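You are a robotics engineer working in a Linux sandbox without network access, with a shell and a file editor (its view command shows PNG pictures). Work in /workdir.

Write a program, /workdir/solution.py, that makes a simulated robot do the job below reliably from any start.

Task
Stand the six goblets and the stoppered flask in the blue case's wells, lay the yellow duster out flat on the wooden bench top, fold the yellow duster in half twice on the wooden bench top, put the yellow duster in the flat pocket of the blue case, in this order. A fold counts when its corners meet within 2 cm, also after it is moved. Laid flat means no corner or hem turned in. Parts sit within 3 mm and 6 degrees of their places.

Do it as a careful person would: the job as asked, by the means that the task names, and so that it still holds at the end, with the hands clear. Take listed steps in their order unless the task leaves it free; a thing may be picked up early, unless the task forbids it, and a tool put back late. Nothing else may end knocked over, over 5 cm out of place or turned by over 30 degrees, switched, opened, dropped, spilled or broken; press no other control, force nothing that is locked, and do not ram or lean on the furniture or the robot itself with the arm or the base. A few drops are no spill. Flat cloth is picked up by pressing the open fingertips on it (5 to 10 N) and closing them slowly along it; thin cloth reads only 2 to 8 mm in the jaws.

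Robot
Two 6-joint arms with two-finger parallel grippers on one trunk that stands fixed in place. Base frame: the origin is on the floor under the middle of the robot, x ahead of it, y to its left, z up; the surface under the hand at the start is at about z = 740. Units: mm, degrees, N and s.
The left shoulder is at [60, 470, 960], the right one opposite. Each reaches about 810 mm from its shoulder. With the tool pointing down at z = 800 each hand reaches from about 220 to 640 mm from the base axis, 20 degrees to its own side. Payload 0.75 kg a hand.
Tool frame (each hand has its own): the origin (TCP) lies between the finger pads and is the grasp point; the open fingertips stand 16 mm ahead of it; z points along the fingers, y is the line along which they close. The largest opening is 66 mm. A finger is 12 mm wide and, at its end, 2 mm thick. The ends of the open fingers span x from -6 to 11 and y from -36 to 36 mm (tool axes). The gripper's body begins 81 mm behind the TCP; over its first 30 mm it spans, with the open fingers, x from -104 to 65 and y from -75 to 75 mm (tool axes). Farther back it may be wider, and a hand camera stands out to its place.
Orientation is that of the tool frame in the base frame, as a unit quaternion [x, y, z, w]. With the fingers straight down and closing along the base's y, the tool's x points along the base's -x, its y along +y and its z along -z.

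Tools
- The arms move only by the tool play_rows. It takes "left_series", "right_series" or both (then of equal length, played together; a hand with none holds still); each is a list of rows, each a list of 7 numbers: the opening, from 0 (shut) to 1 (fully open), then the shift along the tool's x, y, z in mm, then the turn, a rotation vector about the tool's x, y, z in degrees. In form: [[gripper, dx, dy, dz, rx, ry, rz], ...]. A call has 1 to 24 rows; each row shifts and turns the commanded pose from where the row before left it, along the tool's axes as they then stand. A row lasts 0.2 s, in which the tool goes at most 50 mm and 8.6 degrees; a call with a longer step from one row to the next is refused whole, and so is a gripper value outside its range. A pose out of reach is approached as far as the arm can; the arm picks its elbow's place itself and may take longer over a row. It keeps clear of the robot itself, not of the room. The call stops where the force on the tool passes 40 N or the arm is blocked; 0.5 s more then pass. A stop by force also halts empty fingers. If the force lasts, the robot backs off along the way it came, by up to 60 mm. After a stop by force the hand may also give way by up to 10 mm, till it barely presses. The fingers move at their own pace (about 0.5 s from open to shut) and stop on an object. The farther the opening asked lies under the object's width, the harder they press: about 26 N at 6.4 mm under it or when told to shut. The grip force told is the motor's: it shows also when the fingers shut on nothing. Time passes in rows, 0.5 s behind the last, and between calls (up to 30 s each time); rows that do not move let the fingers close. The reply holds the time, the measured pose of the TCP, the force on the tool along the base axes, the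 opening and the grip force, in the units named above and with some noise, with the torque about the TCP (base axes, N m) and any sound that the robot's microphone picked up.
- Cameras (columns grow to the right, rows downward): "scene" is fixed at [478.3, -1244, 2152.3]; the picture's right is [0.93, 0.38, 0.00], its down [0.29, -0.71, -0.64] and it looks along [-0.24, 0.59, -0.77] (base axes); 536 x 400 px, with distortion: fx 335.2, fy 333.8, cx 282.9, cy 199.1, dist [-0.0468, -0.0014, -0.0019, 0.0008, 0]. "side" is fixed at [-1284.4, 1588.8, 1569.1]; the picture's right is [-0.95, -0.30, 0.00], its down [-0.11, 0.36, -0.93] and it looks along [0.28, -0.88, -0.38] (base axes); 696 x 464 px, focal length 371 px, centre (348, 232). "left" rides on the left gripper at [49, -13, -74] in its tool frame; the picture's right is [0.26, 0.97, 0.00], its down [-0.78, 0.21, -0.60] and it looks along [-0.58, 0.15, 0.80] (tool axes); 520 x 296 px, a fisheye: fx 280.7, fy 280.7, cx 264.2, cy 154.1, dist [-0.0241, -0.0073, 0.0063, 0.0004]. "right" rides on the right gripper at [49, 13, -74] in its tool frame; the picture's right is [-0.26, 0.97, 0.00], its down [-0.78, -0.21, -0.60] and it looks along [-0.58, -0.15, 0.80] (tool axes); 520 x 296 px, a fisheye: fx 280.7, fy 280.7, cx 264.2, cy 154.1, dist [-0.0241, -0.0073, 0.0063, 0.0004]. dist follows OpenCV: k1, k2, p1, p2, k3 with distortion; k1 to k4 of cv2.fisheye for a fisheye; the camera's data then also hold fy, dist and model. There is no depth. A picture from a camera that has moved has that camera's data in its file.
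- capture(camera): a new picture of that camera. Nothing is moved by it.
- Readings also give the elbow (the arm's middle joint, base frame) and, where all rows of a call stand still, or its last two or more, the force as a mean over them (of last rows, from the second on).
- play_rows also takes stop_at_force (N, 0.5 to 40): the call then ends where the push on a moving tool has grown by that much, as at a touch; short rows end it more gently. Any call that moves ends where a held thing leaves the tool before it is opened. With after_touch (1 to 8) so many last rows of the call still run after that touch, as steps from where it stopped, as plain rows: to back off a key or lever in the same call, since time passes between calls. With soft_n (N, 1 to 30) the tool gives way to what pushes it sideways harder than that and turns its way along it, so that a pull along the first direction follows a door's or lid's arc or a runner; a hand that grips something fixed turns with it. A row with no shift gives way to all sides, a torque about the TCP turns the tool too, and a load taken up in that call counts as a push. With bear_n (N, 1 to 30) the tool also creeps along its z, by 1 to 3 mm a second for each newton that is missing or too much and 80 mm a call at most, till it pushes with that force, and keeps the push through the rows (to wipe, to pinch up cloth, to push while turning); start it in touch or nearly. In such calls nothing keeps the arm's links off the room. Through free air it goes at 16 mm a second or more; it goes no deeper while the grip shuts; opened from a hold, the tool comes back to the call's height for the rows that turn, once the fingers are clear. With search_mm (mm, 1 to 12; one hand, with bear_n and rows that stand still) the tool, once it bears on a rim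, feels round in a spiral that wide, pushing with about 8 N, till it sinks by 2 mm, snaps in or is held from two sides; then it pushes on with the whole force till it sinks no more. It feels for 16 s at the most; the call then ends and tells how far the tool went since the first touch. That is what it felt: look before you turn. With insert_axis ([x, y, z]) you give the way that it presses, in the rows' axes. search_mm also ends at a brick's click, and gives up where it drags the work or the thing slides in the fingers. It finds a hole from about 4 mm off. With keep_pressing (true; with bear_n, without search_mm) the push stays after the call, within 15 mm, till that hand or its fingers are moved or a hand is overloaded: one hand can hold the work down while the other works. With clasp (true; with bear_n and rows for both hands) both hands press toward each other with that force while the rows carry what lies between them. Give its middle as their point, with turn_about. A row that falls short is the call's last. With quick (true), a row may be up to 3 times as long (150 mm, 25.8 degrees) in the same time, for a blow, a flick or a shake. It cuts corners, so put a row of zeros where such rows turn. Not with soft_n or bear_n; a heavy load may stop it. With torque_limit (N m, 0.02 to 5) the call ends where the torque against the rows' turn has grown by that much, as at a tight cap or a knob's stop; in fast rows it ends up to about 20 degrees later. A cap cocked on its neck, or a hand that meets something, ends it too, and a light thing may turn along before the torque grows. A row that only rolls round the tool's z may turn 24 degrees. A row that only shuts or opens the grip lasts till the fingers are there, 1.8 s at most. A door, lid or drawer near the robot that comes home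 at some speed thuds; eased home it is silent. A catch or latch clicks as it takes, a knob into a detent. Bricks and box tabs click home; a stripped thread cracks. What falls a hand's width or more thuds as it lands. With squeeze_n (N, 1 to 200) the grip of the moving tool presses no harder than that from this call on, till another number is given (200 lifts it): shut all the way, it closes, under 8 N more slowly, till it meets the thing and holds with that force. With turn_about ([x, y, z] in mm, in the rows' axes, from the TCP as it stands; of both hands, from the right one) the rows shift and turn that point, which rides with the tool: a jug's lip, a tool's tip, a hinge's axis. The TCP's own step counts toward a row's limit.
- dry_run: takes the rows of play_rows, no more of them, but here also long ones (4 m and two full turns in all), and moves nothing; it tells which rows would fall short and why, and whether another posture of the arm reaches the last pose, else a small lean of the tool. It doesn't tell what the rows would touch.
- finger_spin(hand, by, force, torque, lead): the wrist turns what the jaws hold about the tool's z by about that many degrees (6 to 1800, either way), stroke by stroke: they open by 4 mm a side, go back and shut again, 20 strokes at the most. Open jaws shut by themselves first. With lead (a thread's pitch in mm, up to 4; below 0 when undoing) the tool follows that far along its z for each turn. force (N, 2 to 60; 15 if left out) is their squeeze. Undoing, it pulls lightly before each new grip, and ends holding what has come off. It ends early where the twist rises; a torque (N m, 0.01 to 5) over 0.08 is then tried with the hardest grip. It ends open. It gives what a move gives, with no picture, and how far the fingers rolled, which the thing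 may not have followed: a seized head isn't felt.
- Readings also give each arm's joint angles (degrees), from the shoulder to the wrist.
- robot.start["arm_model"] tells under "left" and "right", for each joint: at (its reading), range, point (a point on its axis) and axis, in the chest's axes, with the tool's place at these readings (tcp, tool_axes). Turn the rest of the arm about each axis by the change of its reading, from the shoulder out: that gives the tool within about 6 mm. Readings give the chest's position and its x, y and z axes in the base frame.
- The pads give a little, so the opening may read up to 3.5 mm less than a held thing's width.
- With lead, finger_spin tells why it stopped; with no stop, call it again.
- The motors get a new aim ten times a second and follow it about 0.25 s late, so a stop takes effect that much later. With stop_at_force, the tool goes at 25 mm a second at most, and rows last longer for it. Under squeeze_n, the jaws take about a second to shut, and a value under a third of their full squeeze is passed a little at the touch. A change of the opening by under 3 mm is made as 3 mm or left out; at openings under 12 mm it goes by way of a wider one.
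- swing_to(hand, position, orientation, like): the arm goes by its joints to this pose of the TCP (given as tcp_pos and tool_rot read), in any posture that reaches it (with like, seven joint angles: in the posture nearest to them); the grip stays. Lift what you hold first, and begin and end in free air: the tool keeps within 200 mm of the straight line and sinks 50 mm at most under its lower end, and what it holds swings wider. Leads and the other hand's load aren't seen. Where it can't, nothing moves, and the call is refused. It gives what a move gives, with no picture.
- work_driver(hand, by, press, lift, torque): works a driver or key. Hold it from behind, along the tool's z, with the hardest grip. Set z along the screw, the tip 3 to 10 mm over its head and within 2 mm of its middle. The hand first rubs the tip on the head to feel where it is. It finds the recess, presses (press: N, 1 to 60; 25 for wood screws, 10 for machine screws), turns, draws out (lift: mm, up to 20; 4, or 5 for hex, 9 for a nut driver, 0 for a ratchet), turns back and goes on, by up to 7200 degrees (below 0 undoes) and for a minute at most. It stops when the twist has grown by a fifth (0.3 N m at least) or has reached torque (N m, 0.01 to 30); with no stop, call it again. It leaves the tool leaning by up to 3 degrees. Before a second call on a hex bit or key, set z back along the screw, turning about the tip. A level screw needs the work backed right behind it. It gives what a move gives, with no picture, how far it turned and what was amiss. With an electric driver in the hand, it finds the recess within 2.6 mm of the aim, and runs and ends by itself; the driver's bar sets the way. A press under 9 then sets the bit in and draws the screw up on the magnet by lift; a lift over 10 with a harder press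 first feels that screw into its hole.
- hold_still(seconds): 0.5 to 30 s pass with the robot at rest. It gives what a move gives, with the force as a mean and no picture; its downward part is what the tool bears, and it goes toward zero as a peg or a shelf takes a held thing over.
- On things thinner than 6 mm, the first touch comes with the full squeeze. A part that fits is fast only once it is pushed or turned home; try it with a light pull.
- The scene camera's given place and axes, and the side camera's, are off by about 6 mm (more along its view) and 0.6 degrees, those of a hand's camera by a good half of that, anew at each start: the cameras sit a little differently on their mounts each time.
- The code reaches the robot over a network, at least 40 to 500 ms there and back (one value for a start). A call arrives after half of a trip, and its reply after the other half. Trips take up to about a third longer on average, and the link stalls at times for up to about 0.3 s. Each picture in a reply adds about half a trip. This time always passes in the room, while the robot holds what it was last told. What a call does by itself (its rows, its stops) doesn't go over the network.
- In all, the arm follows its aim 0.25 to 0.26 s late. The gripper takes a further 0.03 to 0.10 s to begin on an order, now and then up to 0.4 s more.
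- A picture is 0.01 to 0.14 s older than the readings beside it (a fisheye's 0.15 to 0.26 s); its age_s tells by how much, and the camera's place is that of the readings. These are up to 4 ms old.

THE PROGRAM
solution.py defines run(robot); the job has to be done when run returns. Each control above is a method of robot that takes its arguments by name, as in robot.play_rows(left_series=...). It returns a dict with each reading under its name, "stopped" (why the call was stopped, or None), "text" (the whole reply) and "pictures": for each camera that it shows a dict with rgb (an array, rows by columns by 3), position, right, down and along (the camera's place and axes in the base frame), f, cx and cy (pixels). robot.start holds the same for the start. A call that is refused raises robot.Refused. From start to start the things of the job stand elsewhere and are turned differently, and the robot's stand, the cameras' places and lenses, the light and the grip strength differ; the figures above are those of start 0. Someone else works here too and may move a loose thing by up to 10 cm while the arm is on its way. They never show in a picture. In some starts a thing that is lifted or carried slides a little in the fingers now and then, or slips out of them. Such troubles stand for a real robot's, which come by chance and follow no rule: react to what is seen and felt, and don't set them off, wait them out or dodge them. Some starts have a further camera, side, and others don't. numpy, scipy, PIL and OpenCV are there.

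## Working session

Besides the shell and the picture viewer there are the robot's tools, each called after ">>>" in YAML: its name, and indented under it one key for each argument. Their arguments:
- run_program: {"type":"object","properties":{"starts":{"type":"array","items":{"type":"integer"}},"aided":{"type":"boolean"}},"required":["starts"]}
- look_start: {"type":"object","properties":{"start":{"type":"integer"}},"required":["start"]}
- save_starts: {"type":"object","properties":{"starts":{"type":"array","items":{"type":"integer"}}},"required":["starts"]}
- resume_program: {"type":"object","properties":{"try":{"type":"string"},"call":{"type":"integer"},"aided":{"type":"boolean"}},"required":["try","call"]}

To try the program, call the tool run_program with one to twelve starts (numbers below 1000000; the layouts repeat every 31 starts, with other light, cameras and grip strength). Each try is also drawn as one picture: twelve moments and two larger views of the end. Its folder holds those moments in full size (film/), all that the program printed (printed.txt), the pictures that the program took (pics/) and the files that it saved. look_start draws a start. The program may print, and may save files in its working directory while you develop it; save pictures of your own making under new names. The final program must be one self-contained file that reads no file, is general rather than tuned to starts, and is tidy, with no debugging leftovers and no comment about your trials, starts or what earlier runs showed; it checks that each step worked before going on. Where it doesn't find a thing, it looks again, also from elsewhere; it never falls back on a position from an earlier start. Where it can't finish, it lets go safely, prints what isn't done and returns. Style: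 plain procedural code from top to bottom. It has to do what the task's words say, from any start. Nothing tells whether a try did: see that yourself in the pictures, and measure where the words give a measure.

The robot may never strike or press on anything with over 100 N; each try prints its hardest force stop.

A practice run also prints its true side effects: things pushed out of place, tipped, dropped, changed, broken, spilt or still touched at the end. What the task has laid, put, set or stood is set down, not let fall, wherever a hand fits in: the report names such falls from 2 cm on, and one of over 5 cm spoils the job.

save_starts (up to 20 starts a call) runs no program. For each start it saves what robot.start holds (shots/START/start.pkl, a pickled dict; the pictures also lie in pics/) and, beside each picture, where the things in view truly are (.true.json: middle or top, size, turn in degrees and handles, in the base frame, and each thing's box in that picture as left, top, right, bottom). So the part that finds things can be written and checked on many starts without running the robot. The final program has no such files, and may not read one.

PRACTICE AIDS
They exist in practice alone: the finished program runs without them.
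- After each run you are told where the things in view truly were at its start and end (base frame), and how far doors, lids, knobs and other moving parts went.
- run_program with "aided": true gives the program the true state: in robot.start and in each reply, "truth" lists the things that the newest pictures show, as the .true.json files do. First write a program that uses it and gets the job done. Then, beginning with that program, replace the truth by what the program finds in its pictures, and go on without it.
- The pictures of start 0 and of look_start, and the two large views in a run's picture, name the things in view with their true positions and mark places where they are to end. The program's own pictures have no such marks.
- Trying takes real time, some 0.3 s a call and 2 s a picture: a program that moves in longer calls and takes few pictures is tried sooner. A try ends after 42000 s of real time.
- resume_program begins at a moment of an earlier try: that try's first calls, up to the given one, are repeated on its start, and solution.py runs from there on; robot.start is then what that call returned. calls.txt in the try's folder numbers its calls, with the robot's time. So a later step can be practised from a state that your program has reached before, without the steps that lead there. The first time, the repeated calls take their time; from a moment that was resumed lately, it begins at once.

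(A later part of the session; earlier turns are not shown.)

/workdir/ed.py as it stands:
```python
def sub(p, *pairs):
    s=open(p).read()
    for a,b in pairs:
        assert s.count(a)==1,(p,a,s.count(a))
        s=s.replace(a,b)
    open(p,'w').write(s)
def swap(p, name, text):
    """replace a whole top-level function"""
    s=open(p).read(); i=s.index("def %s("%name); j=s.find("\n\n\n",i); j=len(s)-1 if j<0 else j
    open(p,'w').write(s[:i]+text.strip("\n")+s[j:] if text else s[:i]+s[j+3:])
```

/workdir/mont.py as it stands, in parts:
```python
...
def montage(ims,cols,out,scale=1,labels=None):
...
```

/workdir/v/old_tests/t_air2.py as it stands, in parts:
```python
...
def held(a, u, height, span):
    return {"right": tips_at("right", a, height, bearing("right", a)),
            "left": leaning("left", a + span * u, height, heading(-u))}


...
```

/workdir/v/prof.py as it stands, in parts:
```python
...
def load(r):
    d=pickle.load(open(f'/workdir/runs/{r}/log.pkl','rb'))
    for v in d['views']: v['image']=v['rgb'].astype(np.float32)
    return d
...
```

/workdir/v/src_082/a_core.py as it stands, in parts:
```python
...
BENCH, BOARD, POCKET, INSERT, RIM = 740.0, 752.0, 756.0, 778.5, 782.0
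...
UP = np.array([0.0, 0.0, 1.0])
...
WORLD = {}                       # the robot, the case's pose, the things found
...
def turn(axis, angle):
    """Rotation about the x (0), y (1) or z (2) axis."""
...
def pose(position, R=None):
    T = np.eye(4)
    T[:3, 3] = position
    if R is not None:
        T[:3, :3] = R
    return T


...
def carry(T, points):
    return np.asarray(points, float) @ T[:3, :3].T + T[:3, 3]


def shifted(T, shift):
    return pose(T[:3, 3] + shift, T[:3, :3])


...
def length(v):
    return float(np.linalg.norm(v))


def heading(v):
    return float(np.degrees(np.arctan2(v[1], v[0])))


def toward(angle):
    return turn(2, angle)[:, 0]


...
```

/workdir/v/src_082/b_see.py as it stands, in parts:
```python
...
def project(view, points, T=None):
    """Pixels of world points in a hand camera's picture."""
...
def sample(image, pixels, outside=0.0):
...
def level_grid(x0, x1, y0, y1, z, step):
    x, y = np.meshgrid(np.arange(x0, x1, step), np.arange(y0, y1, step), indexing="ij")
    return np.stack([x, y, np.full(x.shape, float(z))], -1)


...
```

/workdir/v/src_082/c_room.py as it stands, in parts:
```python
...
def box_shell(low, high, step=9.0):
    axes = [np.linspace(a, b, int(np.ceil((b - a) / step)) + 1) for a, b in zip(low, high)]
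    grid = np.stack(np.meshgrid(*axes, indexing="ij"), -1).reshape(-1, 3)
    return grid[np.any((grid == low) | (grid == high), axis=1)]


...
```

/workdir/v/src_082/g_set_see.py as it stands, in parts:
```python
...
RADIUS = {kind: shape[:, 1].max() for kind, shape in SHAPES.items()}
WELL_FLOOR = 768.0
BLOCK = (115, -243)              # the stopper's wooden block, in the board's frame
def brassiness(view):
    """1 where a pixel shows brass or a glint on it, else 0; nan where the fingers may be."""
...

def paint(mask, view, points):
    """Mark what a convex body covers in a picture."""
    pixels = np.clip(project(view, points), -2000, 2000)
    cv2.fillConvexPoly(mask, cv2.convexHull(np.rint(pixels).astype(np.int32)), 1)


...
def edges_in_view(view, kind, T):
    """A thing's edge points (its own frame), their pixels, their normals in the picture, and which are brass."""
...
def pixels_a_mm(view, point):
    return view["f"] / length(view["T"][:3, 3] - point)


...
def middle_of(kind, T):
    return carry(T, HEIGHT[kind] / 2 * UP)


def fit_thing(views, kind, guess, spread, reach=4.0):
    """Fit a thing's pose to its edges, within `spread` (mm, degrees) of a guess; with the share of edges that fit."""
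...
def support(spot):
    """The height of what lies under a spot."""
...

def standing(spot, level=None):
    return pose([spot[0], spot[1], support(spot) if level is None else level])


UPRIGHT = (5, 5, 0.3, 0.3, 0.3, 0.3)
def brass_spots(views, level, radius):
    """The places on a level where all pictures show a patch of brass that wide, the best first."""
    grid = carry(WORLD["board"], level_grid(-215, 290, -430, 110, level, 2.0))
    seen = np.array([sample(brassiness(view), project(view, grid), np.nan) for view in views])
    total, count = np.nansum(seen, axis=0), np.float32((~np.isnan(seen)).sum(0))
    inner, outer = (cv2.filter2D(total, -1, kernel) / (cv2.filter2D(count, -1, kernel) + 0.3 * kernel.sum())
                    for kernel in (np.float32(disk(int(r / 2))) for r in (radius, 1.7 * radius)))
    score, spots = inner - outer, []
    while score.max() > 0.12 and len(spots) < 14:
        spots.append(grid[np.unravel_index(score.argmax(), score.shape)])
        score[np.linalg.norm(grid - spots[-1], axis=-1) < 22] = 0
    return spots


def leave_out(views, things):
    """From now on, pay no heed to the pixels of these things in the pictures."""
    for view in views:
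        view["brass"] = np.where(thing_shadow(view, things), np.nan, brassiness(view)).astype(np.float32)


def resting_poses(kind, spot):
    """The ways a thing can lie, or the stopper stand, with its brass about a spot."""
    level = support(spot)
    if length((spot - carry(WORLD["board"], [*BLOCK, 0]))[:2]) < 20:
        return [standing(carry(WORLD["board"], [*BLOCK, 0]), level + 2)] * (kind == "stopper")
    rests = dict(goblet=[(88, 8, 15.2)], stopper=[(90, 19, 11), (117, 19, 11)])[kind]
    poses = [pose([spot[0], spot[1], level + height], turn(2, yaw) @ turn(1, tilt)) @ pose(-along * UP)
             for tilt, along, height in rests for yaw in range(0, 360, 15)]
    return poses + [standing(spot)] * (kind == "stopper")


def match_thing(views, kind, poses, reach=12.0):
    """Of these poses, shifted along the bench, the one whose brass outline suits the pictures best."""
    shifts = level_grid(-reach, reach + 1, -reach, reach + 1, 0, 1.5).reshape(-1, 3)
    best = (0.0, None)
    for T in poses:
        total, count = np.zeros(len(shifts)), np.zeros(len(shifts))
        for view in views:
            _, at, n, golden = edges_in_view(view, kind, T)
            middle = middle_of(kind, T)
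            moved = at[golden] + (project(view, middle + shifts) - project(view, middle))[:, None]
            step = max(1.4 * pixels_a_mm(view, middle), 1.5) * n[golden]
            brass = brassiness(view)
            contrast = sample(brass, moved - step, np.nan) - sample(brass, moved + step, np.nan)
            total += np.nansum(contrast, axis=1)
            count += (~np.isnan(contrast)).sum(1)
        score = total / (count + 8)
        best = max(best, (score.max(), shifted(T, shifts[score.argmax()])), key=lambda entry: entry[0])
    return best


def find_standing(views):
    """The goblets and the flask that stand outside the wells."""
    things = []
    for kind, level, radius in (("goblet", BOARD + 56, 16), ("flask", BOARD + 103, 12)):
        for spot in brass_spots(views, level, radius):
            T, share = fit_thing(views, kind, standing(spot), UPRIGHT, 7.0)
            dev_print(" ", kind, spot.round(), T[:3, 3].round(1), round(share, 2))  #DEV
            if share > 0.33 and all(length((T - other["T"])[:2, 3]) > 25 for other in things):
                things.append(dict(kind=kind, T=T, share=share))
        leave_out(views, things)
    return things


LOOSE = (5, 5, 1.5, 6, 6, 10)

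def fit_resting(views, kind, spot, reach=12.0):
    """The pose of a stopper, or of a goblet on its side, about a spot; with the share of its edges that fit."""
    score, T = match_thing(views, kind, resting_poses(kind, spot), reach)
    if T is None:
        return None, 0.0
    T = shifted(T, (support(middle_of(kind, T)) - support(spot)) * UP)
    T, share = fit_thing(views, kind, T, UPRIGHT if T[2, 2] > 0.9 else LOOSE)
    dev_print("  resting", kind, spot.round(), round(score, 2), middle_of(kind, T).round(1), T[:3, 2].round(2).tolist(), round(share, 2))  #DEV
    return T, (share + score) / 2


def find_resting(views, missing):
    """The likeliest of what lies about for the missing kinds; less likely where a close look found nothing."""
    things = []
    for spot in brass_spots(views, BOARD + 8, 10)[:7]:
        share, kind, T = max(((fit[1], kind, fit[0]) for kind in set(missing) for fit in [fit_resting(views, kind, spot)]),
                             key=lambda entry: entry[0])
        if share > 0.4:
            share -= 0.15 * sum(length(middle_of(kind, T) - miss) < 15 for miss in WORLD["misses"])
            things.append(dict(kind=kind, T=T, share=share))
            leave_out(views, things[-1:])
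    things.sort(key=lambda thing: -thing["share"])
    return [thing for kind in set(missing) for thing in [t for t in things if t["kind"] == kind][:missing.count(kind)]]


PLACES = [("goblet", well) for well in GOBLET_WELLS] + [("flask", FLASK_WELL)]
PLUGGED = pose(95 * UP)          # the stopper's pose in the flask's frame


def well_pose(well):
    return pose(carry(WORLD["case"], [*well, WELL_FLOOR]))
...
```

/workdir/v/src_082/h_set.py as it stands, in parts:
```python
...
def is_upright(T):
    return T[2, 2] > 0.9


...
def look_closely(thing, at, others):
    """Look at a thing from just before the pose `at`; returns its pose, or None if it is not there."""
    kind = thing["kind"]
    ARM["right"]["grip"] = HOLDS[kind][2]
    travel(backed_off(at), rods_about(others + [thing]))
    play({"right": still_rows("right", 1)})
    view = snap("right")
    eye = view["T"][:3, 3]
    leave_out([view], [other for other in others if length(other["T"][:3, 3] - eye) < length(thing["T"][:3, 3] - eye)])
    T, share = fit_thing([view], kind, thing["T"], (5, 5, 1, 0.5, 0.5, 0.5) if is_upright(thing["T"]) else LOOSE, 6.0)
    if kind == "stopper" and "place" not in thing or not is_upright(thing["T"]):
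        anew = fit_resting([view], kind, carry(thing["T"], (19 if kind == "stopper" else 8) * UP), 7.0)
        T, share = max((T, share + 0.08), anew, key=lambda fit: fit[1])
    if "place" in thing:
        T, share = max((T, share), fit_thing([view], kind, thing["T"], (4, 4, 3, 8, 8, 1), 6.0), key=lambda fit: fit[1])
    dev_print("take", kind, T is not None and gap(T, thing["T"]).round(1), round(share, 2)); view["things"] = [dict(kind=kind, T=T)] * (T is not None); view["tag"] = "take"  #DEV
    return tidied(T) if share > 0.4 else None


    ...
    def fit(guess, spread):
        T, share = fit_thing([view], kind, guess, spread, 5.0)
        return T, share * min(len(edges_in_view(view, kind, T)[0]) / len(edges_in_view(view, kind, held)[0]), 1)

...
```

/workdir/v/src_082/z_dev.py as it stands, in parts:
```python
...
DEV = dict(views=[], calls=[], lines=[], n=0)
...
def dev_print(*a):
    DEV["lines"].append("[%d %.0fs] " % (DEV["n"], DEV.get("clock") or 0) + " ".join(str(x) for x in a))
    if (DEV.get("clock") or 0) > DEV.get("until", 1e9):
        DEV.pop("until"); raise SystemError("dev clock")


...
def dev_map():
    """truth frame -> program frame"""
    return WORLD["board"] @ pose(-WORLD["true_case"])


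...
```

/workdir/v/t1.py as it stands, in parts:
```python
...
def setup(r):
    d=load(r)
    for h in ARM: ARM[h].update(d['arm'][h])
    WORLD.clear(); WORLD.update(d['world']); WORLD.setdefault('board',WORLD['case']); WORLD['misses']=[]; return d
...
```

```bash
cd /workdir; sed -n 186,208p src/a_core.py; sed -n 334,433p src/a_core.py; cd v; python3 - <<'E'
from t1 import *
out=pickle.load(open('/workdir/v/held.pkl','rb'))
for k in ('stopper','flask'):
    print(k,sorted((o['share'],int(length(middle_of(k,o['T'])-o['true'])),int(np.degrees(np.arccos(o['T'][2,2]))-o['tilt'])) for o in out if o['kind']==k))
E
```

```text
    q = real - joint_errors(hand, real - errors[6:12], errors)
    return q if np.all((q > JOINT_LOW) & (q < JOINT_HIGH)) else None


def reachable(hand, T):
    """Whether the arm reaches T with its wrist bent the usual way."""
    q = true_joints(hand, T, USUAL)
    return q is not None and q[4] > 12 and abs(q[3]) < 125


def first_reachable(hand, poses):
    return next((T for T in poses if reachable(hand, T)), None)


def raised(hand, T, height):
    """T lifted by `height`, and leaning away from the shoulder as far as the reach needs."""
    axis = toward(bearing(hand, T[:3, 3]) - 90)
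    for lean in range(0, 90, 2):
        higher = nudged(T, np.r_[0, 0, height, lean * axis])
        if reachable(hand, higher):
            return higher
    return T



def play(series, **options):
    """Play rows for one or both hands. Returns the reason if they were cut short."""
    count = len(next(iter(series.values())))
    for first in range(0, count, 24):
        parts = {hand + "_series": rows[first:first + 24] for hand, rows in series.items()}
        try:
            reply = take_readings(WORLD["robot"].play_rows(**parts, **options))
        except WORLD["robot"].Refused as refusal:
            for hand in series:
                ARM[hand].update(command=chain(hand, ARM[hand]["q"])[0], anchored=False)
            raise Trouble("a move was refused (%s)" % refusal) from refusal
        why = reply["stopped"] or ("out of reach" if "out of reach" in reply["text"] else None)
        if why or "bear_n" in options:
            for hand in series:
                ARM[hand].update(command=chain(hand, ARM[hand]["q"])[0], anchored=False)
        if why:
            dev_print("stopped:", why)  #DEV
            return why
    return None


def follow(paths, rest=0, grips=None, **options):
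    """Lead one or both hands along paths of motor angles of equal length."""
    plans = {hand: commands_for(hand, path) for hand, path in paths.items()}
    series = {hand: [] for hand in paths}
    for k in range(len(next(iter(paths.values())))):
        for hand in paths if grips is not None else ():
            ARM[hand]["grip"] = float(grips[k])
        steps = {hand: rows_between(ARM[hand]["command"], plans[hand][0][k], ARM[hand]["grip"])
                 for hand in paths}
        most = max(len(rows) for rows in steps.values())
        for hand, rows in steps.items():
            series[hand] += rows + still_rows(hand, most - len(rows))
            ARM[hand]["command"] = plans[hand][0][k]
    why = play({hand: rows + still_rows(hand, rest) for hand, rows in series.items()}, **options)
    for hand, (_, aim, travel) in plans.items():
        arm = ARM[hand]
        if arm["anchored"] and not options:
            seen = (aim - arm["q"]) / lag_scale(hand, arm["q"])
            for k, moved in enumerate((travel > 1.5, travel < -1.5)):
                arm["lag"][k] += 0.2 * moved * np.clip(seen - arm["lag"][k], -0.3, 0.3)
    return why


def trace(hand, poses, **options):
    path = joint_path(hand, poses)
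    if path is None:
        raise Trouble("a move of the %s hand is out of its reach" % hand)
    return follow({hand: path}, **options)


def move(hand, T, speed=30.0, grip=None, **options):
    """Move the tool in a straight line to the true pose T."""
    if grip is not None:
        ARM[hand]["grip"] = float(grip)
    return trace(hand, line(tool(hand), T, speed), **options)


def anchor(hand):
    """In free air: make the commanded pose known again after a call that changed it."""
    arm = ARM[hand]
    if arm["anchored"]:
        return
    T = chain(hand, arm["q"] + arm["lag"].mean(0) * lag_scale(hand, arm["q"]))[0]
    q = arm["q"]
    try:
        take_readings(WORLD["robot"].swing_to(
            hand=hand, position=T[:3, 3].tolist(), orientation=Rotation.from_matrix(T[:3, :3]).as_quat().tolist(),
            like=[float(a) for a in (q[0], q[1], 0, q[2], q[3], q[4], q[5])]))
    except WORLD["robot"].Refused as refusal:
        dev_print("anchor refused", refusal)  #DEV
        return
    arm.update(command=T, anchored=True)


def joint_line(hand, goal, q=None):
    q = ARM[hand]["q"] if q is None else q
    n = int(max(1, np.ceil(np.max(np.abs(goal - q) / [4, 4, 5, 7, 7, 7]))))
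    return [q + (goal - q) * k / n for k in range(1, n + 1)]


def go(hand, T, grip=None, **options):
    """Move through free air to T: straight if the arm can, else by its joints."""
    anchor(hand)
    if grip is not None:
        ARM[hand]["grip"] = float(grip)
    goal = None if T is None else true_joints(hand, T, USUAL)
    if goal is None:
        raise Trouble("a pose of the %s hand is out of its reach" % hand)
    path = joint_path(hand, line(tool(hand), T, 38.0))
    if path is None or np.abs(path[-1] - goal).max() > 1:
        path = joint_line(hand, goal)
    return follow({hand: path}, **options)


def set_grip(hand, width, **options):
    ARM[hand]["grip"] = float(width)
    return play({hand: still_rows(hand, 2)}, **options)
stopper [(0.22, 3, 0), (0.26, 1, 0), (0.27, 1, 0), (0.29, 4, -174), (0.31, 1, 0), (0.32, 0, 0), (0.32, 4, 7), (0.35, 1, 0), (0.35, 2, 1), (0.38, 0, 1), (0.38, 2, 1), (0.41, 3, 0), (0.42, 1, -3), (0.43, 2, 0), (0.44, 1, 1), (0.44, 2, 0), (0.45, 2, 0), (0.46, 3, 5), (0.47, 0, 0), (0.47, 1, 0), (0.48, 1, -3), (0.48, 2, -2), (0.48, 3, 0), (0.49, 1, -5), (0.49, 1, 1), (0.51, 1, 0), (0.51, 1, 0), (0.53, 0, 0), (0.53, 1, 0), (0.54, 1, -5), (0.54, 3, 0), (0.55, 1, -2), (0.57, 1, 0), (0.57, 3, 0), (0.59, 2, 0), (0.6, 2, 1), (0.61, 1, 0), (0.61, 1, 1), (0.61, 4, 7), (0.64, 2, -4), (0.67, 1, -2)]
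flask [(0.58, 1, 0), (0.59, 1, 0), (0.59, 2, 1), (0.6, 1, 0), (0.61, 2, 0), (0.64, 1, 0), (0.64, 4, -1), (0.67, 1, 0), (0.68, 1, 0), (0.7, 0, 0), (0.7, 1, 0), (0.7, 1, 0), (0.72, 0, -1), (0.73, 0, 0), (0.73, 2, 0), (0.74, 1, -1), (0.74, 1, 0), (0.74, 1, 0), (0.74, 2, 0), (0.75, 1, 0), (0.76, 2, 1), (0.77, 0, -1), (0.79, 2, 1), (0.8, 1, 0), (0.8, 1, 0), (0.82, 1, 0), (0.82, 1, 1), (0.86, 1, 0), (0.88, 3, 0)]
```

```bash
cd /workdir; python3 - <<'E'
import glob,re,numpy as np
Z=[]
for f in sorted(glob.glob('runs/0[378][2-9]_*/log.txt')):
    r=f.split('/')[1]
    if r[:3] not in ('075','079','082','039'): continue
    kind=None
    for l in open(f):
        if '] plan' in l:
            m=re.search(r"\['(\w+)'",l); kind=m and m.group(1)
        if ']  down [' in l:
            v=[float(x) for x in re.search(r'down \[([^\]]*)\]',l).group(1).split()]
            if kind!='stopper':
                Z.append(v[2])
                if v[2]>1.8: print(r,kind,v,end=' | ')
print(); print(np.histogram(Z,np.arange(-4,5,1)))
E
```

```text
039_start7 goblet [-4.2, 4.9, 10.9] | 079_start24 goblet [-4.3, -4.2, 10.7] | 082_start1 flask [-5.7, -0.4, 9.9] | 082_start15 goblet [-5.6, -0.4, 7.6] | 082_start15 goblet [-3.8, -4.8, 3.3] | 082_start15 goblet [-6.2, -4.0, 12.1] | 082_start15 goblet [-2.4, -9.0, 11.9] | 082_start15 goblet [-1.0, -10.1, 12.6] | 082_start15 goblet [-4.8, -1.4, 10.3] | 082_start15 goblet [-6.0, 4.9, 10.2] | 082_start15 goblet [-0.0, 7.2, 13.7] | 082_start15 goblet [-12.6, 2.9, 10.7] | 082_start15 goblet [-9.2, 1.3, 8.1] | 082_start15 goblet [-7.4, 0.8, 7.6] | 082_start15 goblet [-6.3, 0.2, 6.6] | 082_start15 goblet [-5.4, -2.1, 3.9] | 082_start15 goblet [-7.0, 2.5, 10.2] | 082_start15 goblet [-11.2, 2.8, 10.7] | 082_start15 goblet [-11.7, 3.0, 11.0] | 082_start15 goblet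 [-6.4, 6.3, 11.6] | 082_start15 goblet [-3.8, 4.4, 11.5] | 082_start15 goblet [-1.7, 7.5, 10.9] | 082_start15 goblet [7.4, 15.3, 31.9] | 082_start15 goblet [-2.0, 11.6, 30.7] | 082_start15 goblet [-2.7, 3.2, 10.5] | 082_start15 goblet [-5.1, 4.1, 10.2] | 082_start15 goblet [-4.7, 5.4, 12.7] | 082_start3 goblet [-3.6, 2.9, 9.6] | 082_start3 goblet [-6.5, -0.6, 10.5] | 082_start3 goblet [-0.9, 3.1, 3.3] | 
(array([ 0, 13, 29, 76, 67,  7,  0,  3]), array([-4, -3, -2, -1,  0,  1,  2,  3,  4]))
```

```bash
cd /workdir; cp -r src v/src_082b; python3 - <<'E'
from ed import *
G='src/g_set_see.py'; H='src/h_set.py'
sub(G,('''def standing(spot, level=None):
    return pose([spot[0], spot[1], support(spot) if level is None else level])
''','''def supports(spot):
    """The heights of what may lie under a spot that is known within a few millimetres."""
    return {support(spot + 7 * toward(angle)) for angle in range(0, 360, 90)}


def standing(spot, level):
    return pose([spot[0], spot[1], level])
'''),
('''    """The places on a level where all pictures show a patch of brass that wide, the best first."""
    grid = carry(WORLD["board"], level_grid(-215, 290, -430, 110, level, 2.0))
''','''    """The places on a level where all pictures show a patch of brass that wide, with their scores, the best first."""
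    grid = carry(WORLD["board"], level_grid(-215, 290, -430, 150, level, 2.0))
'''),
('''        spots.append(grid[np.unravel_index(score.argmax(), score.shape)])
        score[np.linalg.norm(grid - spots[-1], axis=-1) < 22] = 0
''','''        spots.append((score.max(), grid[np.unravel_index(score.argmax(), score.shape)]))
        score[np.linalg.norm(grid - spots[-1][1], axis=-1) < 22] = 0
'''),
('''    return poses + [standing(spot)] * (kind == "stopper")''','''    return poses + [standing(spot, level)] * (kind == "stopper")'''),
('''        for spot in brass_spots(views, level, radius):
            T, share = fit_thing(views, kind, standing(spot), UPRIGHT, 7.0)
''','''        for _, spot in brass_spots(views, level, radius):
            T, share = max((fit_thing(views, kind, standing(spot, under), UPRIGHT, 7.0) for under in supports(spot)),
                           key=lambda fit: fit[1])
'''),
('''    for spot in brass_spots(views, BOARD + 8, 10)[:7]:''','''    for _, spot in brass_spots(views, BOARD + 8, 10)[:7]:'''))
swap(G,'match_thing','''def match_thing(views, kind, T, shifts):
    """How well a thing's brass outline suits the pictures at the best of these shifts, and its pose there."""
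    total, count = np.zeros(len(shifts)), np.zeros(len(shifts))
    for view in views:
        _, at, n, golden = edges_in_view(view, kind, T)
        middle = middle_of(kind, T)
        moved = at[golden] + (project(view, middle + shifts) - project(view, middle))[:, None]
        step = max(1.4 * pixels_a_mm(view, middle), 1.5) * n[golden]
        brass = brassiness(view)
        contrast = sample(brass, moved - step, np.nan) - sample(brass, moved + step, np.nan)
        total += np.nansum(contrast, axis=1)
        count += (~np.isnan(contrast)).sum(1)
    score = total / (count + 8)
    return score.max(), shifted(T, shifts[score.argmax()])


def best_matches(views, kind, poses, shifts, count):
    return sorted((match_thing(views, kind, T, shifts) for T in poses), key=lambda match: -match[0])[:count]
''')
swap(G,'fit_resting','''def fit_resting(views, kind, spot, reach=12.0):
    """The pose of a stopper, or of a goblet on its side, about a spot; with the share of its edges that fit."""
    shifts, best = level_grid(-reach, reach + 1, -reach, reach + 1, 0, 1.5).reshape(-1, 3), (None, 0.0)
    for score, T in best_matches(views, kind, resting_poses(kind, spot), shifts, 5 if kind == "goblet" else 1):
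        T = shifted(T, (support(middle_of(kind, T)) - support(spot)) * UP)
        T, share = fit_thing(views, kind, T, UPRIGHT if T[2, 2] > 0.9 else LOOSE)
        best = max(best, (T, (share + score) / 2), key=lambda fit: fit[1])
    if best[0] is not None: dev_print("  resting", kind, spot.round(), middle_of(kind, best[0]).round(1), best[0][:3, 2].round(2).tolist(), round(best[1], 2))  #DEV
    return best


def stray_spots(views):
    """Where brass shows at any height at which a fallen thing may lie, the likeliest first."""
    found = sorted((entry for level in range(752, 801, 12) for entry in brass_spots(views, level, 10)), key=lambda entry: -entry[0])
    spots = []
    for _, spot in found:
        if -4 < spot[2] - support(spot) < 45 and all(length((spot - other)[:2]) > 30 for other in spots):
            spots.append(spot)
    return spots


def fit_stray(views, kind, spot):
    """The pose of a thing that rests in any way with its brass about a spot; with the share of its edges that fit."""
    steps = np.arange(-9, 10, 3.0)
    shifts = np.array(list(product(steps, steps, steps)))
    poses = [pose(spot, turn(2, yaw) @ turn(1, tilt)) @ pose(-BRASS_AT[kind] * UP)
             for yaw, tilt in [(0, 0), (0, 180), *product(range(0, 360, 15), (55, 72, 90, 112))]]
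    fits = [fit_thing(views, kind, T, (5, 5, 5, 8, 8, 10)) for _, T in best_matches(views, kind, poses, shifts, 14)]
    return max(fits, key=lambda fit: fit[1])
''')
sub(G,('''WELL_FLOOR = 768.0''','''BRASS_AT = dict(goblet=8, stopper=19)            # the height of the middle of a thing's brass
WELL_FLOOR = 768.0'''),
('''    rests = dict(goblet=[(88, 8, 15.2)], stopper=[(90, 19, 11), (117, 19, 11)])[kind]
    poses = [pose([spot[0], spot[1], level + height], turn(2, yaw) @ turn(1, tilt)) @ pose(-along * UP)
             for tilt, along, height in rests for yaw in range(0, 360, 15)]
''','''    rests = dict(goblet=[(88, 15.2)], stopper=[(90, 11), (117, 11)])[kind]
    poses = [pose([spot[0], spot[1], level + height], turn(2, yaw) @ turn(1, tilt)) @ pose(-BRASS_AT[kind] * UP)
             for tilt, height in rests for yaw in range(0, 360, 15)]
'''))
sub(H,('''carry(thing["T"], (19 if kind == "stopper" else 8) * UP)''','''carry(thing["T"], BRASS_AT[kind] * UP)'''))
E
./build.sh t_full; cd v; cat > st.py <<'E'
from t1 import *
# st.py RUN:first.. : stray search in the far survey views, against the truth
for a in sys.argv[1:]:
    r,i=a.split(':'); d=setup(r); i=int(i)
    V=[v for v in d['views'][i:] if v.get('tag')=='set'][:4]
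    WORLD['case']=V[-1]['case']; WORLD['seated']=[]
    for v in V: v['image']=v['rgb'].astype(np.float32); v.pop('brass',None)
    things=[t for t in V[0]['things'] if is_upright(t['T'])]
    leave_out(V,things)
    tr=[(carry(dev_map(),x['centre']),x['tilt'],x['name'][-4:]) for x in V[0]['truth']+V[-1]['truth'] if x['name'] in('small goblet','flask stopper') and x.get('tilt',0)>20]
    print(a,[v['id'] for v in V],'true',sorted({(tuple(c.round().astype(int).tolist()),t,n) for c,t,n in tr}))
    t0=time.time(); sp=stray_spots(V); t1=time.time()
    for s in sp[:4]:
        t2=time.time(); T,sh=fit_stray(V,'goblet',s)
        print('    ',s.round(),middle_of('goblet',T).round(),round(np.degrees(np.arccos(T[2,2]))),round(heading(T[:3,2])),round(sh,2),'%.1f %.1fs'%(t1-t0,time.time()-t2))
E
python3 st.py 082_start11:29 082_start11:56 082_start3:50 082_start15:36 082_start15:48 082_start15:71 082_start6:46 079_start24:12 035_start2:26 036_start2:179
```

```text
082_start11:29 [29, 30, 31, 32] true [((500, -159, 769), 90, 'blet')]
     [ 495. -181.  776.] [ 516. -197.  777.] 86 -46 0.27 0.1 1.3s
     [ 499. -137.  776.] [ 529. -128.  769.] 87 17 0.24 0.1 1.4s
     [ 689. -214.  752.] [ 702. -227.  774.] 57 -10 0.18 0.1 1.4s
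     [ 668. -288.  764.] [ 645. -286.  750.] 114 177 0.29 0.1 1.4s
082_start11:56 [56, 59, 60, 61] true [((500, -159, 769), 90, 'blet')]
     [691. -94. 764.] [670. -87. 779.] 75 160 0.05 0.1 0.6s
     [ 495. -181.  776.] [ 500. -158.  767.] 110 79 0.25 0.1 1.3s
     [ 499. -139.  776.] [ 477. -136.  766.] 110 -177 0.26 0.1 1.3s
     [ 680. -298.  752.] [ 698. -292.  770.] 53 -7 0.18 0.1 1.4s
082_start3:50 [50, 51, 52, 53] true [((525, -77, 792), 70, 'blet')]
     [544. -62. 800.] [518. -60. 793.] 117 149 0.41 0.1 1.3s
     [ 595. -307.  752.] [ 578. -299.  733.] 119 177 0.36 0.1 1.4s
     [510. -90. 776.] [504. -64. 771.] 108 123 0.4 0.1 1.2s
082_start15:36 [36, 37, 38, 39] true [((529, -158, 789), 59, 'blet')]
     [ 513. -178.  788.] [ 528. -160.  789.] 59 59 0.49 0.1 1.4s
     [ 665. -341.  752.] [ 638. -333.  752.] 112 178 0.33 0.1 1.4s
     [ 651. -305.  776.] [ 626. -315.  770.] 113 180 0.28 0.1 1.3s
     [ 540. -138.  800.] [ 529. -160.  794.] 113 -121 0.26 0.1 1.3s
082_start15:48 [48, 49, 50, 51] true [((585, -131, 788), 83, 'blet')]
     [ 582. -156.  788.] [ 584. -130.  788.] 84 88 0.57 0.1 1.3s
     [ 665. -341.  752.] [ 675. -343.  777.] 52 -11 0.24 0.1 1.3s
     [ 584. -113.  800.] [ 576. -112.  771.] 177 -175 0.28 0.1 1.3s
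     [ 599. -349.  752.] [ 598. -327.  754.] 109 85 0.29 0.1 1.4s
082_start15:71 [71, 72, 73, 74] true [((628, -81, 788), 82, 'blet'), ((664, -166, 756), 88, 'blet')]
     [ 665. -341.  752.] [ 682. -349.  766.] 55 -9 0.32 0.1 1.4s
     [ 656. -147.  776.] [ 635. -145.  757.] 115 -176 0.33 0.1 1.3s
     [646. -99. 776.] [627. -80. 789.] 82 125 0.54 0.1 1.3s
     [ 676. -119.  764.] [ 693. -125.  785.] 68 -9 0.27 0.1 1.3s
082_start6:46 [46, 47, 48, 49] true [((516, -241, 768), 88, 'blet')]
     [ 689. -374.  752.] [ 708. -366.  766.] 54 0 0.31 0.1 1.3s
     [ 512. -263.  776.] [ 515. -241.  768.] 87 92 0.46 0.1 1.3s
     [ 516. -215.  764.] [ 520. -240.  770.] 86 -96 0.34 0.1 1.3s
     [ 675. -344.  764.] [ 704. -354.  771.] 55 -2 0.29 0.1 1.4s
079_start24:12 [12, 13, 14, 15] true [((589, -354, 756), 90, 'blet')]
     [ 591. -332.  752.] [ 589. -356.  756.] 90 -90 0.68 0.1 1.3s
     [ 693. -189.  752.] [ 713. -208.  752.] 109 -50 0.14 0.1 1.3s
035_start2:26 [26, 27, 28, 31] true [((520, 48, 796), 90, 'blet'), ((537, 129, 770), 180, 'blet'), ((553, 69, 796), 85, 'blet'), ((568, -329, 751), 117, 'pper'), ((578, 46, 801), 23, 'blet')]
     [ 567. -327.  752.] [ 590. -333.  749.] 103 -27 0.32 0.1 1.5s
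     [ 547. -299.  788.] [ 565. -290.  777.] 118 2 0.22 0.1 1.4s
     [ 573. -271.  764.] [ 550. -274.  759.] 116 -175 0.36 0.1 1.4s
     [ 607. -303.  752.] [ 636. -299.  765.] 56 -4 0.34 0.1 1.4s
036_start2:179 [179, 180, 181, 182] true [((374, 6, 774), 90, 'blet'), ((567, -329, 751), 116, 'pper')]
     [ 567. -329.  752.] [ 568. -321.  726.] 178 -168 0.3 0.1 1.4s
     [378.  19. 800.] [395.  -5. 797.] 111 -47 0.39 0.1 1.1s
     [ 573. -271.  764.] [ 565. -262.  738.] 177 35 0.42 0.1 1.4s
     [ 607. -303.  752.] [ 587. -284.  750.] 71 136 0.3 0.1 1.4s
```

```bash
cd /workdir; sed -n 1,32p src/b_see.py; sed -n 47,62p src/b_see.py; cd v; cat > fg.py <<'E'
from t1 import *
def foreground(view):
    r, g, b = np.moveaxis(cv2.GaussianBlur(view["image"], (0, 0), 0.6) + 6, -1, 0)
    tray = np.zeros(r.shape, np.uint8)
    paint(tray, view, carry(WORLD["board"], box_shell((-160, -288, BOARD), (160, 102, BOARD + 1), 30)))
    warm = (r > g) & (b < 1.02 * g) & ((r < 1.8 * g) | (b < 0.75 * g))
    return np.maximum(brassiness(view), warm & ((tray > 0) | (r < 120))).astype(np.float32)
if __name__=="__main__":
  ims=[];lab=[]
  for a in sys.argv[1:]:
    r,ids=a.split(':'); d=setup(r)
    for i in map(int,ids.split(',')):
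        v=d['views'][i]; WORLD['case']=v['case']; v['image']=v['rgb'].astype(np.float32); v.pop('brass',None)
        for x in v['truth'] or []:
            if x['name']=='small goblet' and x.get('tilt',0)>20:
                c=carry(dev_map(),x['centre']); p=project(v,c[None])[0]; R=int(55*pixels_a_mm(v,c))
                if not (0<p[0]<520 and 0<p[1]<296): continue
                f=np.nan_to_num(foreground(v),nan=.3); b=np.nan_to_num(brassiness(v),nan=.3)
                for im in (v['rgb'][:,:,::-1],np.uint8(np.dstack([f*(1-b)*255,f*170+b*85,f*170+b*85]))):
                    im=cv2.getRectSubPix(np.ascontiguousarray(im),(2*R,2*R),tuple(map(float,p)))
                    ims.append(cv2.resize(im,(160,160),interpolation=cv2.INTER_CUBIC)); lab.append(r[9:]+':'+str(i))
                break
  montage(ims,8,'/workdir/v/a.png',1,lab)
E
python3 fg.py 082_start11:28,29,31,32 082_start3:50,51,52,53 082_start15:36,37,71,72 036_start2:179,180,184 079_start24:14 079_start14:17 082_start6:48 039_start1:37
```

```text
# ---------------------------------------------------------------- pictures

def told_camera(picture):
    u, _, vt = np.linalg.svd(np.array([picture["right"], picture["down"], picture["along"]]).T)
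    return pose(picture["position"], u @ vt)


def project(view, points, T=None):
    """Pixels of world points in a hand camera's picture."""
    T = view["T"] if T is None else T
    c = (np.asarray(points, float) - T[:3, 3]) @ T[:3, :3]
    r = np.hypot(c[..., 0], c[..., 1]) + 1e-9
    a = np.arctan2(r, c[..., 2])
    k, a2 = view["dist"], np.minimum(a * a, 2.0)
    scale = a * (1 + a2 * (k[0] + a2 * (k[1] + a2 * (k[2] + a2 * k[3])))) / r
    return np.stack([view["f"] * scale * c[..., 0] + view["cx"], view["fy"] * scale * c[..., 1] + view["cy"]], -1)


def rays(view, pixels):
    """World directions of pixels."""
    pixels = np.asarray(pixels, float)
    x, y = (pixels[..., 0] - view["cx"]) / view["f"], (pixels[..., 1] - view["cy"]) / view["fy"]
    d = np.hypot(x, y) + 1e-9
    a, k = d, view["dist"]
    for _ in range(5):
        a2 = a * a
        a = d / (1 + a2 * (k[0] + a2 * (k[1] + a2 * (k[2] + a2 * k[3]))))
    return np.stack([np.sin(a) * x / d, np.sin(a) * y / d, np.cos(a)], -1) @ view["T"][:3, :3].T


def chroma(colour):
    c = np.asarray(colour, float) + 8
    return c / c.sum(-1, keepdims=True)


def disk(radius):
    return cv2.getStructuringElement(cv2.MORPH_ELLIPSE, (2 * radius + 1,) * 2)


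def grown(mask, radius):
    return cv2.dilate(mask.astype(np.uint8), disk(radius)) > 0


def finger_mask(views):
    """The pixels that the open fingers cover: those that stay dark and grey from picture to picture."""
    smooth = np.array([cv2.GaussianBlur(view["image"], (0, 0), 1.0) for view in views])
```

View /workdir/v/a.png

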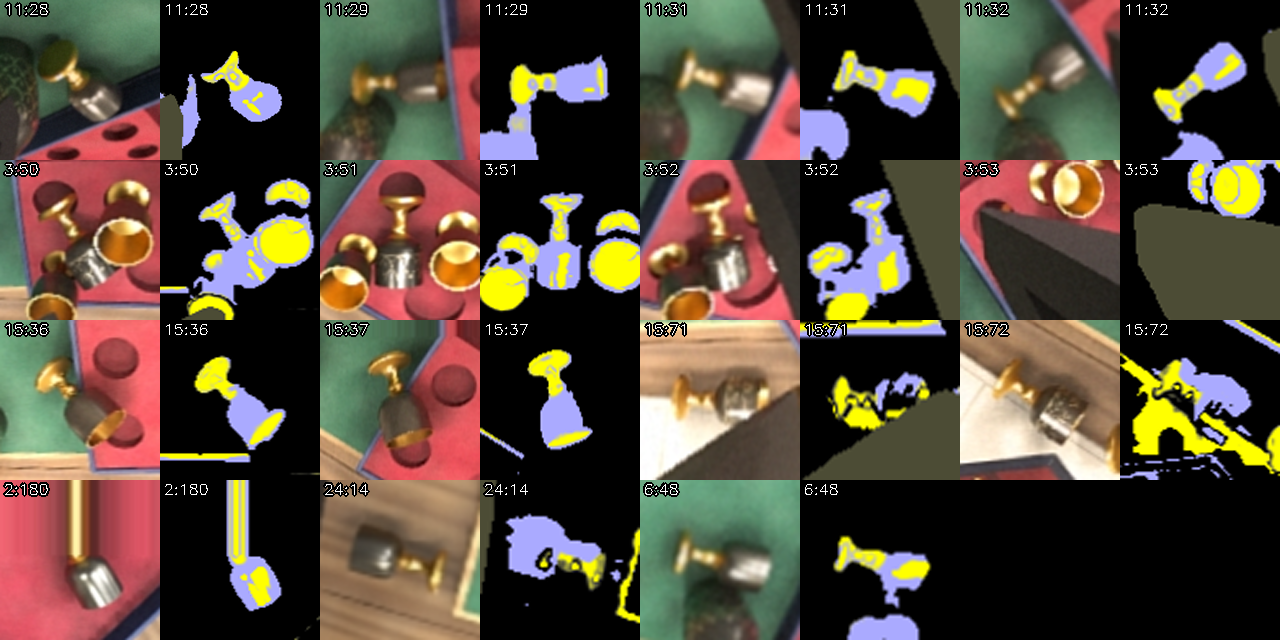

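```bash
cd /workdir; python3 - <<'E'
from ed import *
G='src/g_set_see.py'
sub(G,('''def paint(mask, view, points):''','''def foreground(view):
    """As brassiness, but also 1 for a goblet's bowl: warm against felt and velvet, and dark against wood."""
    if "warm" not in view:
        r, g, b = np.moveaxis(cv2.GaussianBlur(view["image"], (0, 0), 0.6) + 6, -1, 0)
        board = np.zeros(r.shape, np.uint8)
        paint(board, view, carry(WORLD["board"], box_shell((-160, -288, BOARD), (160, 102, BOARD + 1), 30)))
        view["warm"] = (r > g) & (b < 1.02 * g) & ((r < 1.8 * g) | (b < 0.75 * g)) & ((board > 0) | (r < 120))
    return np.maximum(brassiness(view), view["warm"])


def paint(mask, view, points):'''))
swap(G,'match_thing','''def match_thing(views, kind, T, shifts):
    """How well a thing's outline suits the pictures at the best of these shifts, and its pose there."""
    total, count = np.zeros(len(shifts)), np.zeros(len(shifts))
    for view in views:
        _, at, n, golden = edges_in_view(view, kind, T)
        middle = middle_of(kind, T)
        moved = at + (project(view, middle + shifts) - project(view, middle))[:, None]
        step = max(1.4 * pixels_a_mm(view, middle), 1.5) * n
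        for shown, use in ((brassiness(view), golden), (foreground(view), slice(None))):
            contrast = sample(shown, (moved - step)[:, use], np.nan) - sample(shown, (moved + step)[:, use], np.nan)
            total += np.nansum(contrast, axis=1)
            count += (~np.isnan(contrast)).sum(1)
    score = total / (count + 20)
    return score.max(), shifted(T, shifts[score.argmax()])
''')
swap(G,'fit_stray','''def fit_stray(views, kind, spot):
    """The pose of a thing that rests in any way with its brass about a spot; with how well it suits the pictures."""
    shifts, fits = np.array(list(product(range(-9, 10, 3), repeat=3))), []
    poses = [pose(spot, turn(2, yaw) @ turn(1, tilt)) @ pose(-BRASS_AT[kind] * UP)
             for yaw, tilt in [(0, 0), (0, 180), *product(range(0, 360, 15), (55, 72, 90, 112))]]
    for _, T in best_matches(views, kind, poses, shifts, 10):
        T, share = fit_thing(views, kind, T, (5, 5, 5, 8, 8, 10))
        fits.append((T, (share + sum(match_thing([view], kind, T, shifts / 6)[0] for view in views) / len(views)) / 2))
        DEV.setdefault("x", []).append((share, 2 * fits[-1][1] - share))  #DEV
    return max(fits, key=lambda fit: fit[1])
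''')
E
./build.sh t_full; cd v; sed -i "s/v.pop('brass',None)/v.pop('brass',None); v.pop('warm',None)/; s/t2=time.time(); T,sh/DEV['x']=[]; t2=time.time(); T,sh/; s/round(sh,2),/round(sh,2),'(%.2f %.2f)'%max(DEV['x'],key=sum),/" st.py; python3 st.py 082_start11:29 082_start11:56 082_start3:50 082_start15:36 082_start15:48 082_start15:71 082_start6:46 079_start24:12 035_start2:26 036_start2:179
```

```text
082_start11:29 [29, 30, 31, 32] true [((500, -159, 769), 90, 'blet')]
     [ 495. -181.  776.] [ 499. -158.  771.] 92 90 0.39 (0.27 0.50) 0.1 2.1s
     [ 499. -137.  776.] [ 500. -160.  777.] 86 -98 0.22 (0.22 0.21) 0.1 2.1s
     [ 689. -214.  752.] [ 704. -210.  774.] 56 -5 0.21 (0.17 0.24) 0.1 2.0s
     [ 668. -288.  764.] [ 645. -285.  751.] 114 177 0.3 (0.29 0.31) 0.1 2.0s
082_start11:56 [56, 59, 60, 61] true [((500, -159, 769), 90, 'blet')]
     [691. -94. 764.] [674. -91. 777.] 72 164 0.08 (0.04 0.11) 0.1 0.9s
     [ 495. -181.  776.] [ 499. -158.  772.] 107 87 0.35 (0.23 0.48) 0.1 2.2s
     [ 499. -139.  776.] [ 496. -159.  772.] 119 -71 0.21 (0.21 0.21) 0.1 2.1s
     [ 680. -298.  752.] [ 645. -286.  750.] 113 177 0.26 (0.26 0.26) 0.1 2.0s
082_start3:50 [50, 51, 52, 53] true [((525, -77, 792), 70, 'blet')]
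     [544. -62. 800.] [558. -86. 796.] 110 -35 0.27 (0.34 0.19) 0.1 2.1s
     [ 595. -307.  752.] [ 578. -299.  733.] 119 177 0.38 (0.36 0.40) 0.1 2.1s
     [510. -90. 776.] [527. -76. 790.] 70 36 0.38 (0.37 0.38) 0.1 1.8s
082_start15:36 [36, 37, 38, 39] true [((529, -158, 789), 59, 'blet')]
     [ 513. -178.  788.] [ 528. -160.  789.] 59 59 0.57 (0.49 0.66) 0.1 2.1s
     [ 665. -341.  752.] [ 638. -333.  752.] 112 178 0.35 (0.33 0.36) 0.1 2.0s
     [ 651. -305.  776.] [ 626. -315.  770.] 113 180 0.3 (0.28 0.33) 0.1 2.0s
     [ 540. -138.  800.] [ 528. -160.  795.] 113 -121 0.3 (0.30 0.29) 0.1 2.0s
082_start15:48 [48, 49, 50, 51] true [((585, -131, 788), 83, 'blet')]
     [ 582. -156.  788.] [ 584. -130.  788.] 84 88 0.43 (0.56 0.29) 0.1 2.0s
     [ 665. -341.  752.] [ 635. -327.  756.] 110 177 0.3 (0.27 0.33) 0.1 2.1s
     [ 584. -113.  800.] [ 588. -130.  792.] 95 -98 0.25 (0.29 0.21) 0.1 2.0s
     [ 599. -349.  752.] [ 582. -343.  733.] 119 178 0.31 (0.29 0.33) 0.1 2.0s
082_start15:71 [71, 72, 73, 74] true [((628, -81, 788), 82, 'blet'), ((664, -166, 756), 88, 'blet')]
     [ 665. -341.  752.] [ 636. -330.  752.] 108 176 0.28 (0.26 0.30) 0.1 2.0s
     [ 656. -147.  776.] [ 685. -146.  789.] 49 -7 0.28 (0.30 0.26) 0.1 2.0s
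     [646. -99. 776.] [627. -80. 789.] 82 125 0.42 (0.55 0.29) 0.1 1.9s
     [ 676. -119.  764.] [ 677. -129.  765.] 88 -62 0.21 (0.23 0.19) 0.1 1.9s
082_start6:46 [46, 47, 48, 49] true [((516, -241, 768), 88, 'blet')]
     [ 689. -374.  752.] [ 719. -380.  744.] 111 -24 0.31 (0.31 0.32) 0.1 2.0s
     [ 512. -263.  776.] [ 515. -241.  768.] 88 93 0.44 (0.46 0.42) 0.1 2.0s
     [ 516. -215.  764.] [ 520. -240.  770.] 86 -96 0.31 (0.34 0.27) 0.1 2.0s
     [ 675. -344.  764.] [ 703. -353.  772.] 52 0 0.27 (0.28 0.27) 0.1 2.0s
079_start24:12 [12, 13, 14, 15] true [((589, -354, 756), 90, 'blet')]
     [ 591. -332.  752.] [ 589. -356.  756.] 90 -90 0.51 (0.68 0.34) 0.1 2.0s
     [ 693. -189.  752.] [ 663. -196.  739.] 114 -178 0.15 (0.16 0.14) 0.1 2.0s
035_start2:26 [26, 27, 28, 31] true [((520, 48, 796), 90, 'blet'), ((537, 129, 770), 180, 'blet'), ((553, 69, 796), 85, 'blet'), ((568, -329, 751), 117, 'pper'), ((578, 46, 801), 23, 'blet')]
     [ 567. -327.  752.] [ 592. -334.  742.] 108 -21 0.3 (0.31 0.29) 0.1 2.4s
     [ 547. -299.  788.] [ 549. -278.  780.] 78 90 0.23 (0.21 0.26) 0.1 2.2s
     [ 573. -271.  764.] [ 566. -262.  738.] 177 27 0.32 (0.34 0.29) 0.1 2.1s
     [ 607. -303.  752.] [ 636. -297.  766.] 53 -1 0.3 (0.30 0.30) 0.1 2.1s
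036_start2:179 [179, 180, 181, 182] true [((374, 6, 774), 90, 'blet'), ((567, -329, 751), 116, 'pper')]
     [ 567. -329.  752.] [ 570. -305.  749.] 86 92 0.28 (0.27 0.29) 0.1 2.0s
     [378.  19. 800.] [375.  -3. 801.] 64 -100 0.18 (0.28 0.07) 0.1 1.9s
     [ 573. -271.  764.] [ 565. -262.  738.] 177 35 0.37 (0.42 0.33) 0.1 2.0s
     [ 607. -303.  752.] [ 590. -316.  748.] 114 -154 0.32 (0.29 0.35) 0.1 2.1s
```

```bash
cd /workdir; grep -n "def viewing_pose" -A12 src/b_see.py | cut -d- -f2-; grep -n "def follow_case" -A22 src/b_see.py | cut -d- -f2-; grep -n "def refind_case" -A22 src/b_see.py | cut -d- -f2-; grep -n "^WELLS\|^GOBLET_WELLS\|^FLASK_WELL\|^INSERT\|^BOARD\|^POCKET\|^RIM" src/*.py; cd v; python3 - <<'E'
from t1 import *
for f in sorted(glob.glob('/workdir/runs/082_*/log.txt')):
    r=f.split('/')[-2]; d=setup(r); last=None; out=[]
    for v in d['views']:
        if v.get('tag')=='set' and v.get('things') is not last:
            last=v.get('things'); k=[t['kind'] for t in last or []]; out.append('%d%d%d'%(k.count('goblet'),k.count('flask'),k.count('stopper')))
    print(r,' '.join(out))
E
```

```text
279:def viewing_pose(hand, target, yaw, tilt, distance):
    """The tool's pose that shows `target` in the open upper middle of its camera's picture."""
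    R = aimed(yaw, tilt)
    sight = R @ unit([-0.40, 0.10 * SIDE[hand], 0.91])
    return pose(np.asarray(target) - distance * sight - R @ ARM[hand]["mount"][:3, 3], R)


def park(hand):
    go(hand, pose([300, 430 * SIDE[hand], 1010], aimed(0)))


def recentre():
    """Move the case, and all seen by it, till the arms stand as nearly as they can where they are told."""
254:def follow_case(view, spread):
    """Correct a picture's pose by the case, which may have shifted by about `spread`; returns the edges that fit."""
    C, case = view["T"], WORLD["case"]
    J = np.eye(6)[:, [0, 1, 5]]
    J[:3, 2] = np.radians(np.cross(UP, C[:3, 3] - case[:3, 3]))
    free = np.diag([1, 1, 0.05]) * spread ** 2
    doubt = POSE_NOISE + J @ free @ J.T
    T, _, fits = track_case(view, C, doubt)
    if fits >= 25:
        x, y, yaw = -free @ J.T @ np.linalg.solve(doubt, gap(T, C))
        WORLD["case"] = nudged(case, np.array([x, y, 0, 0, 0, yaw]))
        view["T"] = WORLD["case"] @ inverse(case) @ T
    dev_print("case", view.get("id"), "fits", fits, "moved", gap(WORLD["case"], WORLD["board"])[[0, 1, 5]].round(1), "camera", gap(view["T"], C).round(1)); view["case"] = WORLD["case"]  #DEV
    return fits


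def refind_case(view):
    """As follow_case, after a time in which the case may have been moved far."""
    if follow_case(view, 2.0) < 40:
        known, seen = WORLD["case"], match_case(view)
        WORLD["case"] = known if seen is None else seen
        if follow_case(view, 6.0) < 40:
            WORLD["case"] = known
270:def refind_case(view):
    """As follow_case, after a time in which the case may have been moved far."""
    if follow_case(view, 2.0) < 40:
        known, seen = WORLD["case"], match_case(view)
        WORLD["case"] = known if seen is None else seen
        if follow_case(view, 6.0) < 40:
            WORLD["case"] = known


def viewing_pose(hand, target, yaw, tilt, distance):
    """The tool's pose that shows `target` in the open upper middle of its camera's picture."""
    R = aimed(yaw, tilt)
    sight = R @ unit([-0.40, 0.10 * SIDE[hand], 0.91])
    return pose(np.asarray(target) - distance * sight - R @ ARM[hand]["mount"][:3, 3], R)


def park(hand):
    go(hand, pose([300, 430 * SIDE[hand], 1010], aimed(0)))


def recentre():
    """Move the case, and all seen by it, till the arms stand as nearly as they can where they are told."""
    hands, weights = [hand for hand in ARM if ARM[hand]["sightings"]], np.array([1, 1, 2.5])
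src/b_see.py:89:GOBLET_WELLS = [(118, 72), (60, 72), (60, 24), (118, -72), (60, -24), (60, -72)]
src/b_see.py:90:FLASK_WELL = (118, 0)
src/b_see.py:91:WELLS = np.array([(*well, 15.2) for well in GOBLET_WELLS] + [(*FLASK_WELL, 23.3)])
src/e_cloth.py:7:POCKET_MIDDLE = np.array([-60.5, 0.0, POCKET])       # in the case's frame
src/e_cloth.py:8:POCKET_SIZE = np.array([181.0, 192.0])
082_start1 611 611 611 611 611 611 611 611 611
082_start11 611 611 611 511 511 511 511 511 511 511 511 511
082_start12 611 610 610 611 611 611 610 610 611 611
082_start15 611 611 711 611 511 511 511 411 411 411 411 511 411 411 411 411 511 511
082_start2 611 611 611 611 611 611 611 611 611
082_start21 611 611 611 611 611 611 611 611 611 611 611
082_start29 611 611 611 611 611 611 611 611 611 611 611
082_start3 611 611 611 611 611 611 511 511 511 511 511 511
082_start5 611 611 611 611 611 611 611 611 611
082_start6 611 611 611 611 611 611 611 611 611 611
082_start8 611 611 611 611 611 611 711 611 611 611
082_start9 611 611 611 611 611 611 611 611 611 611
```

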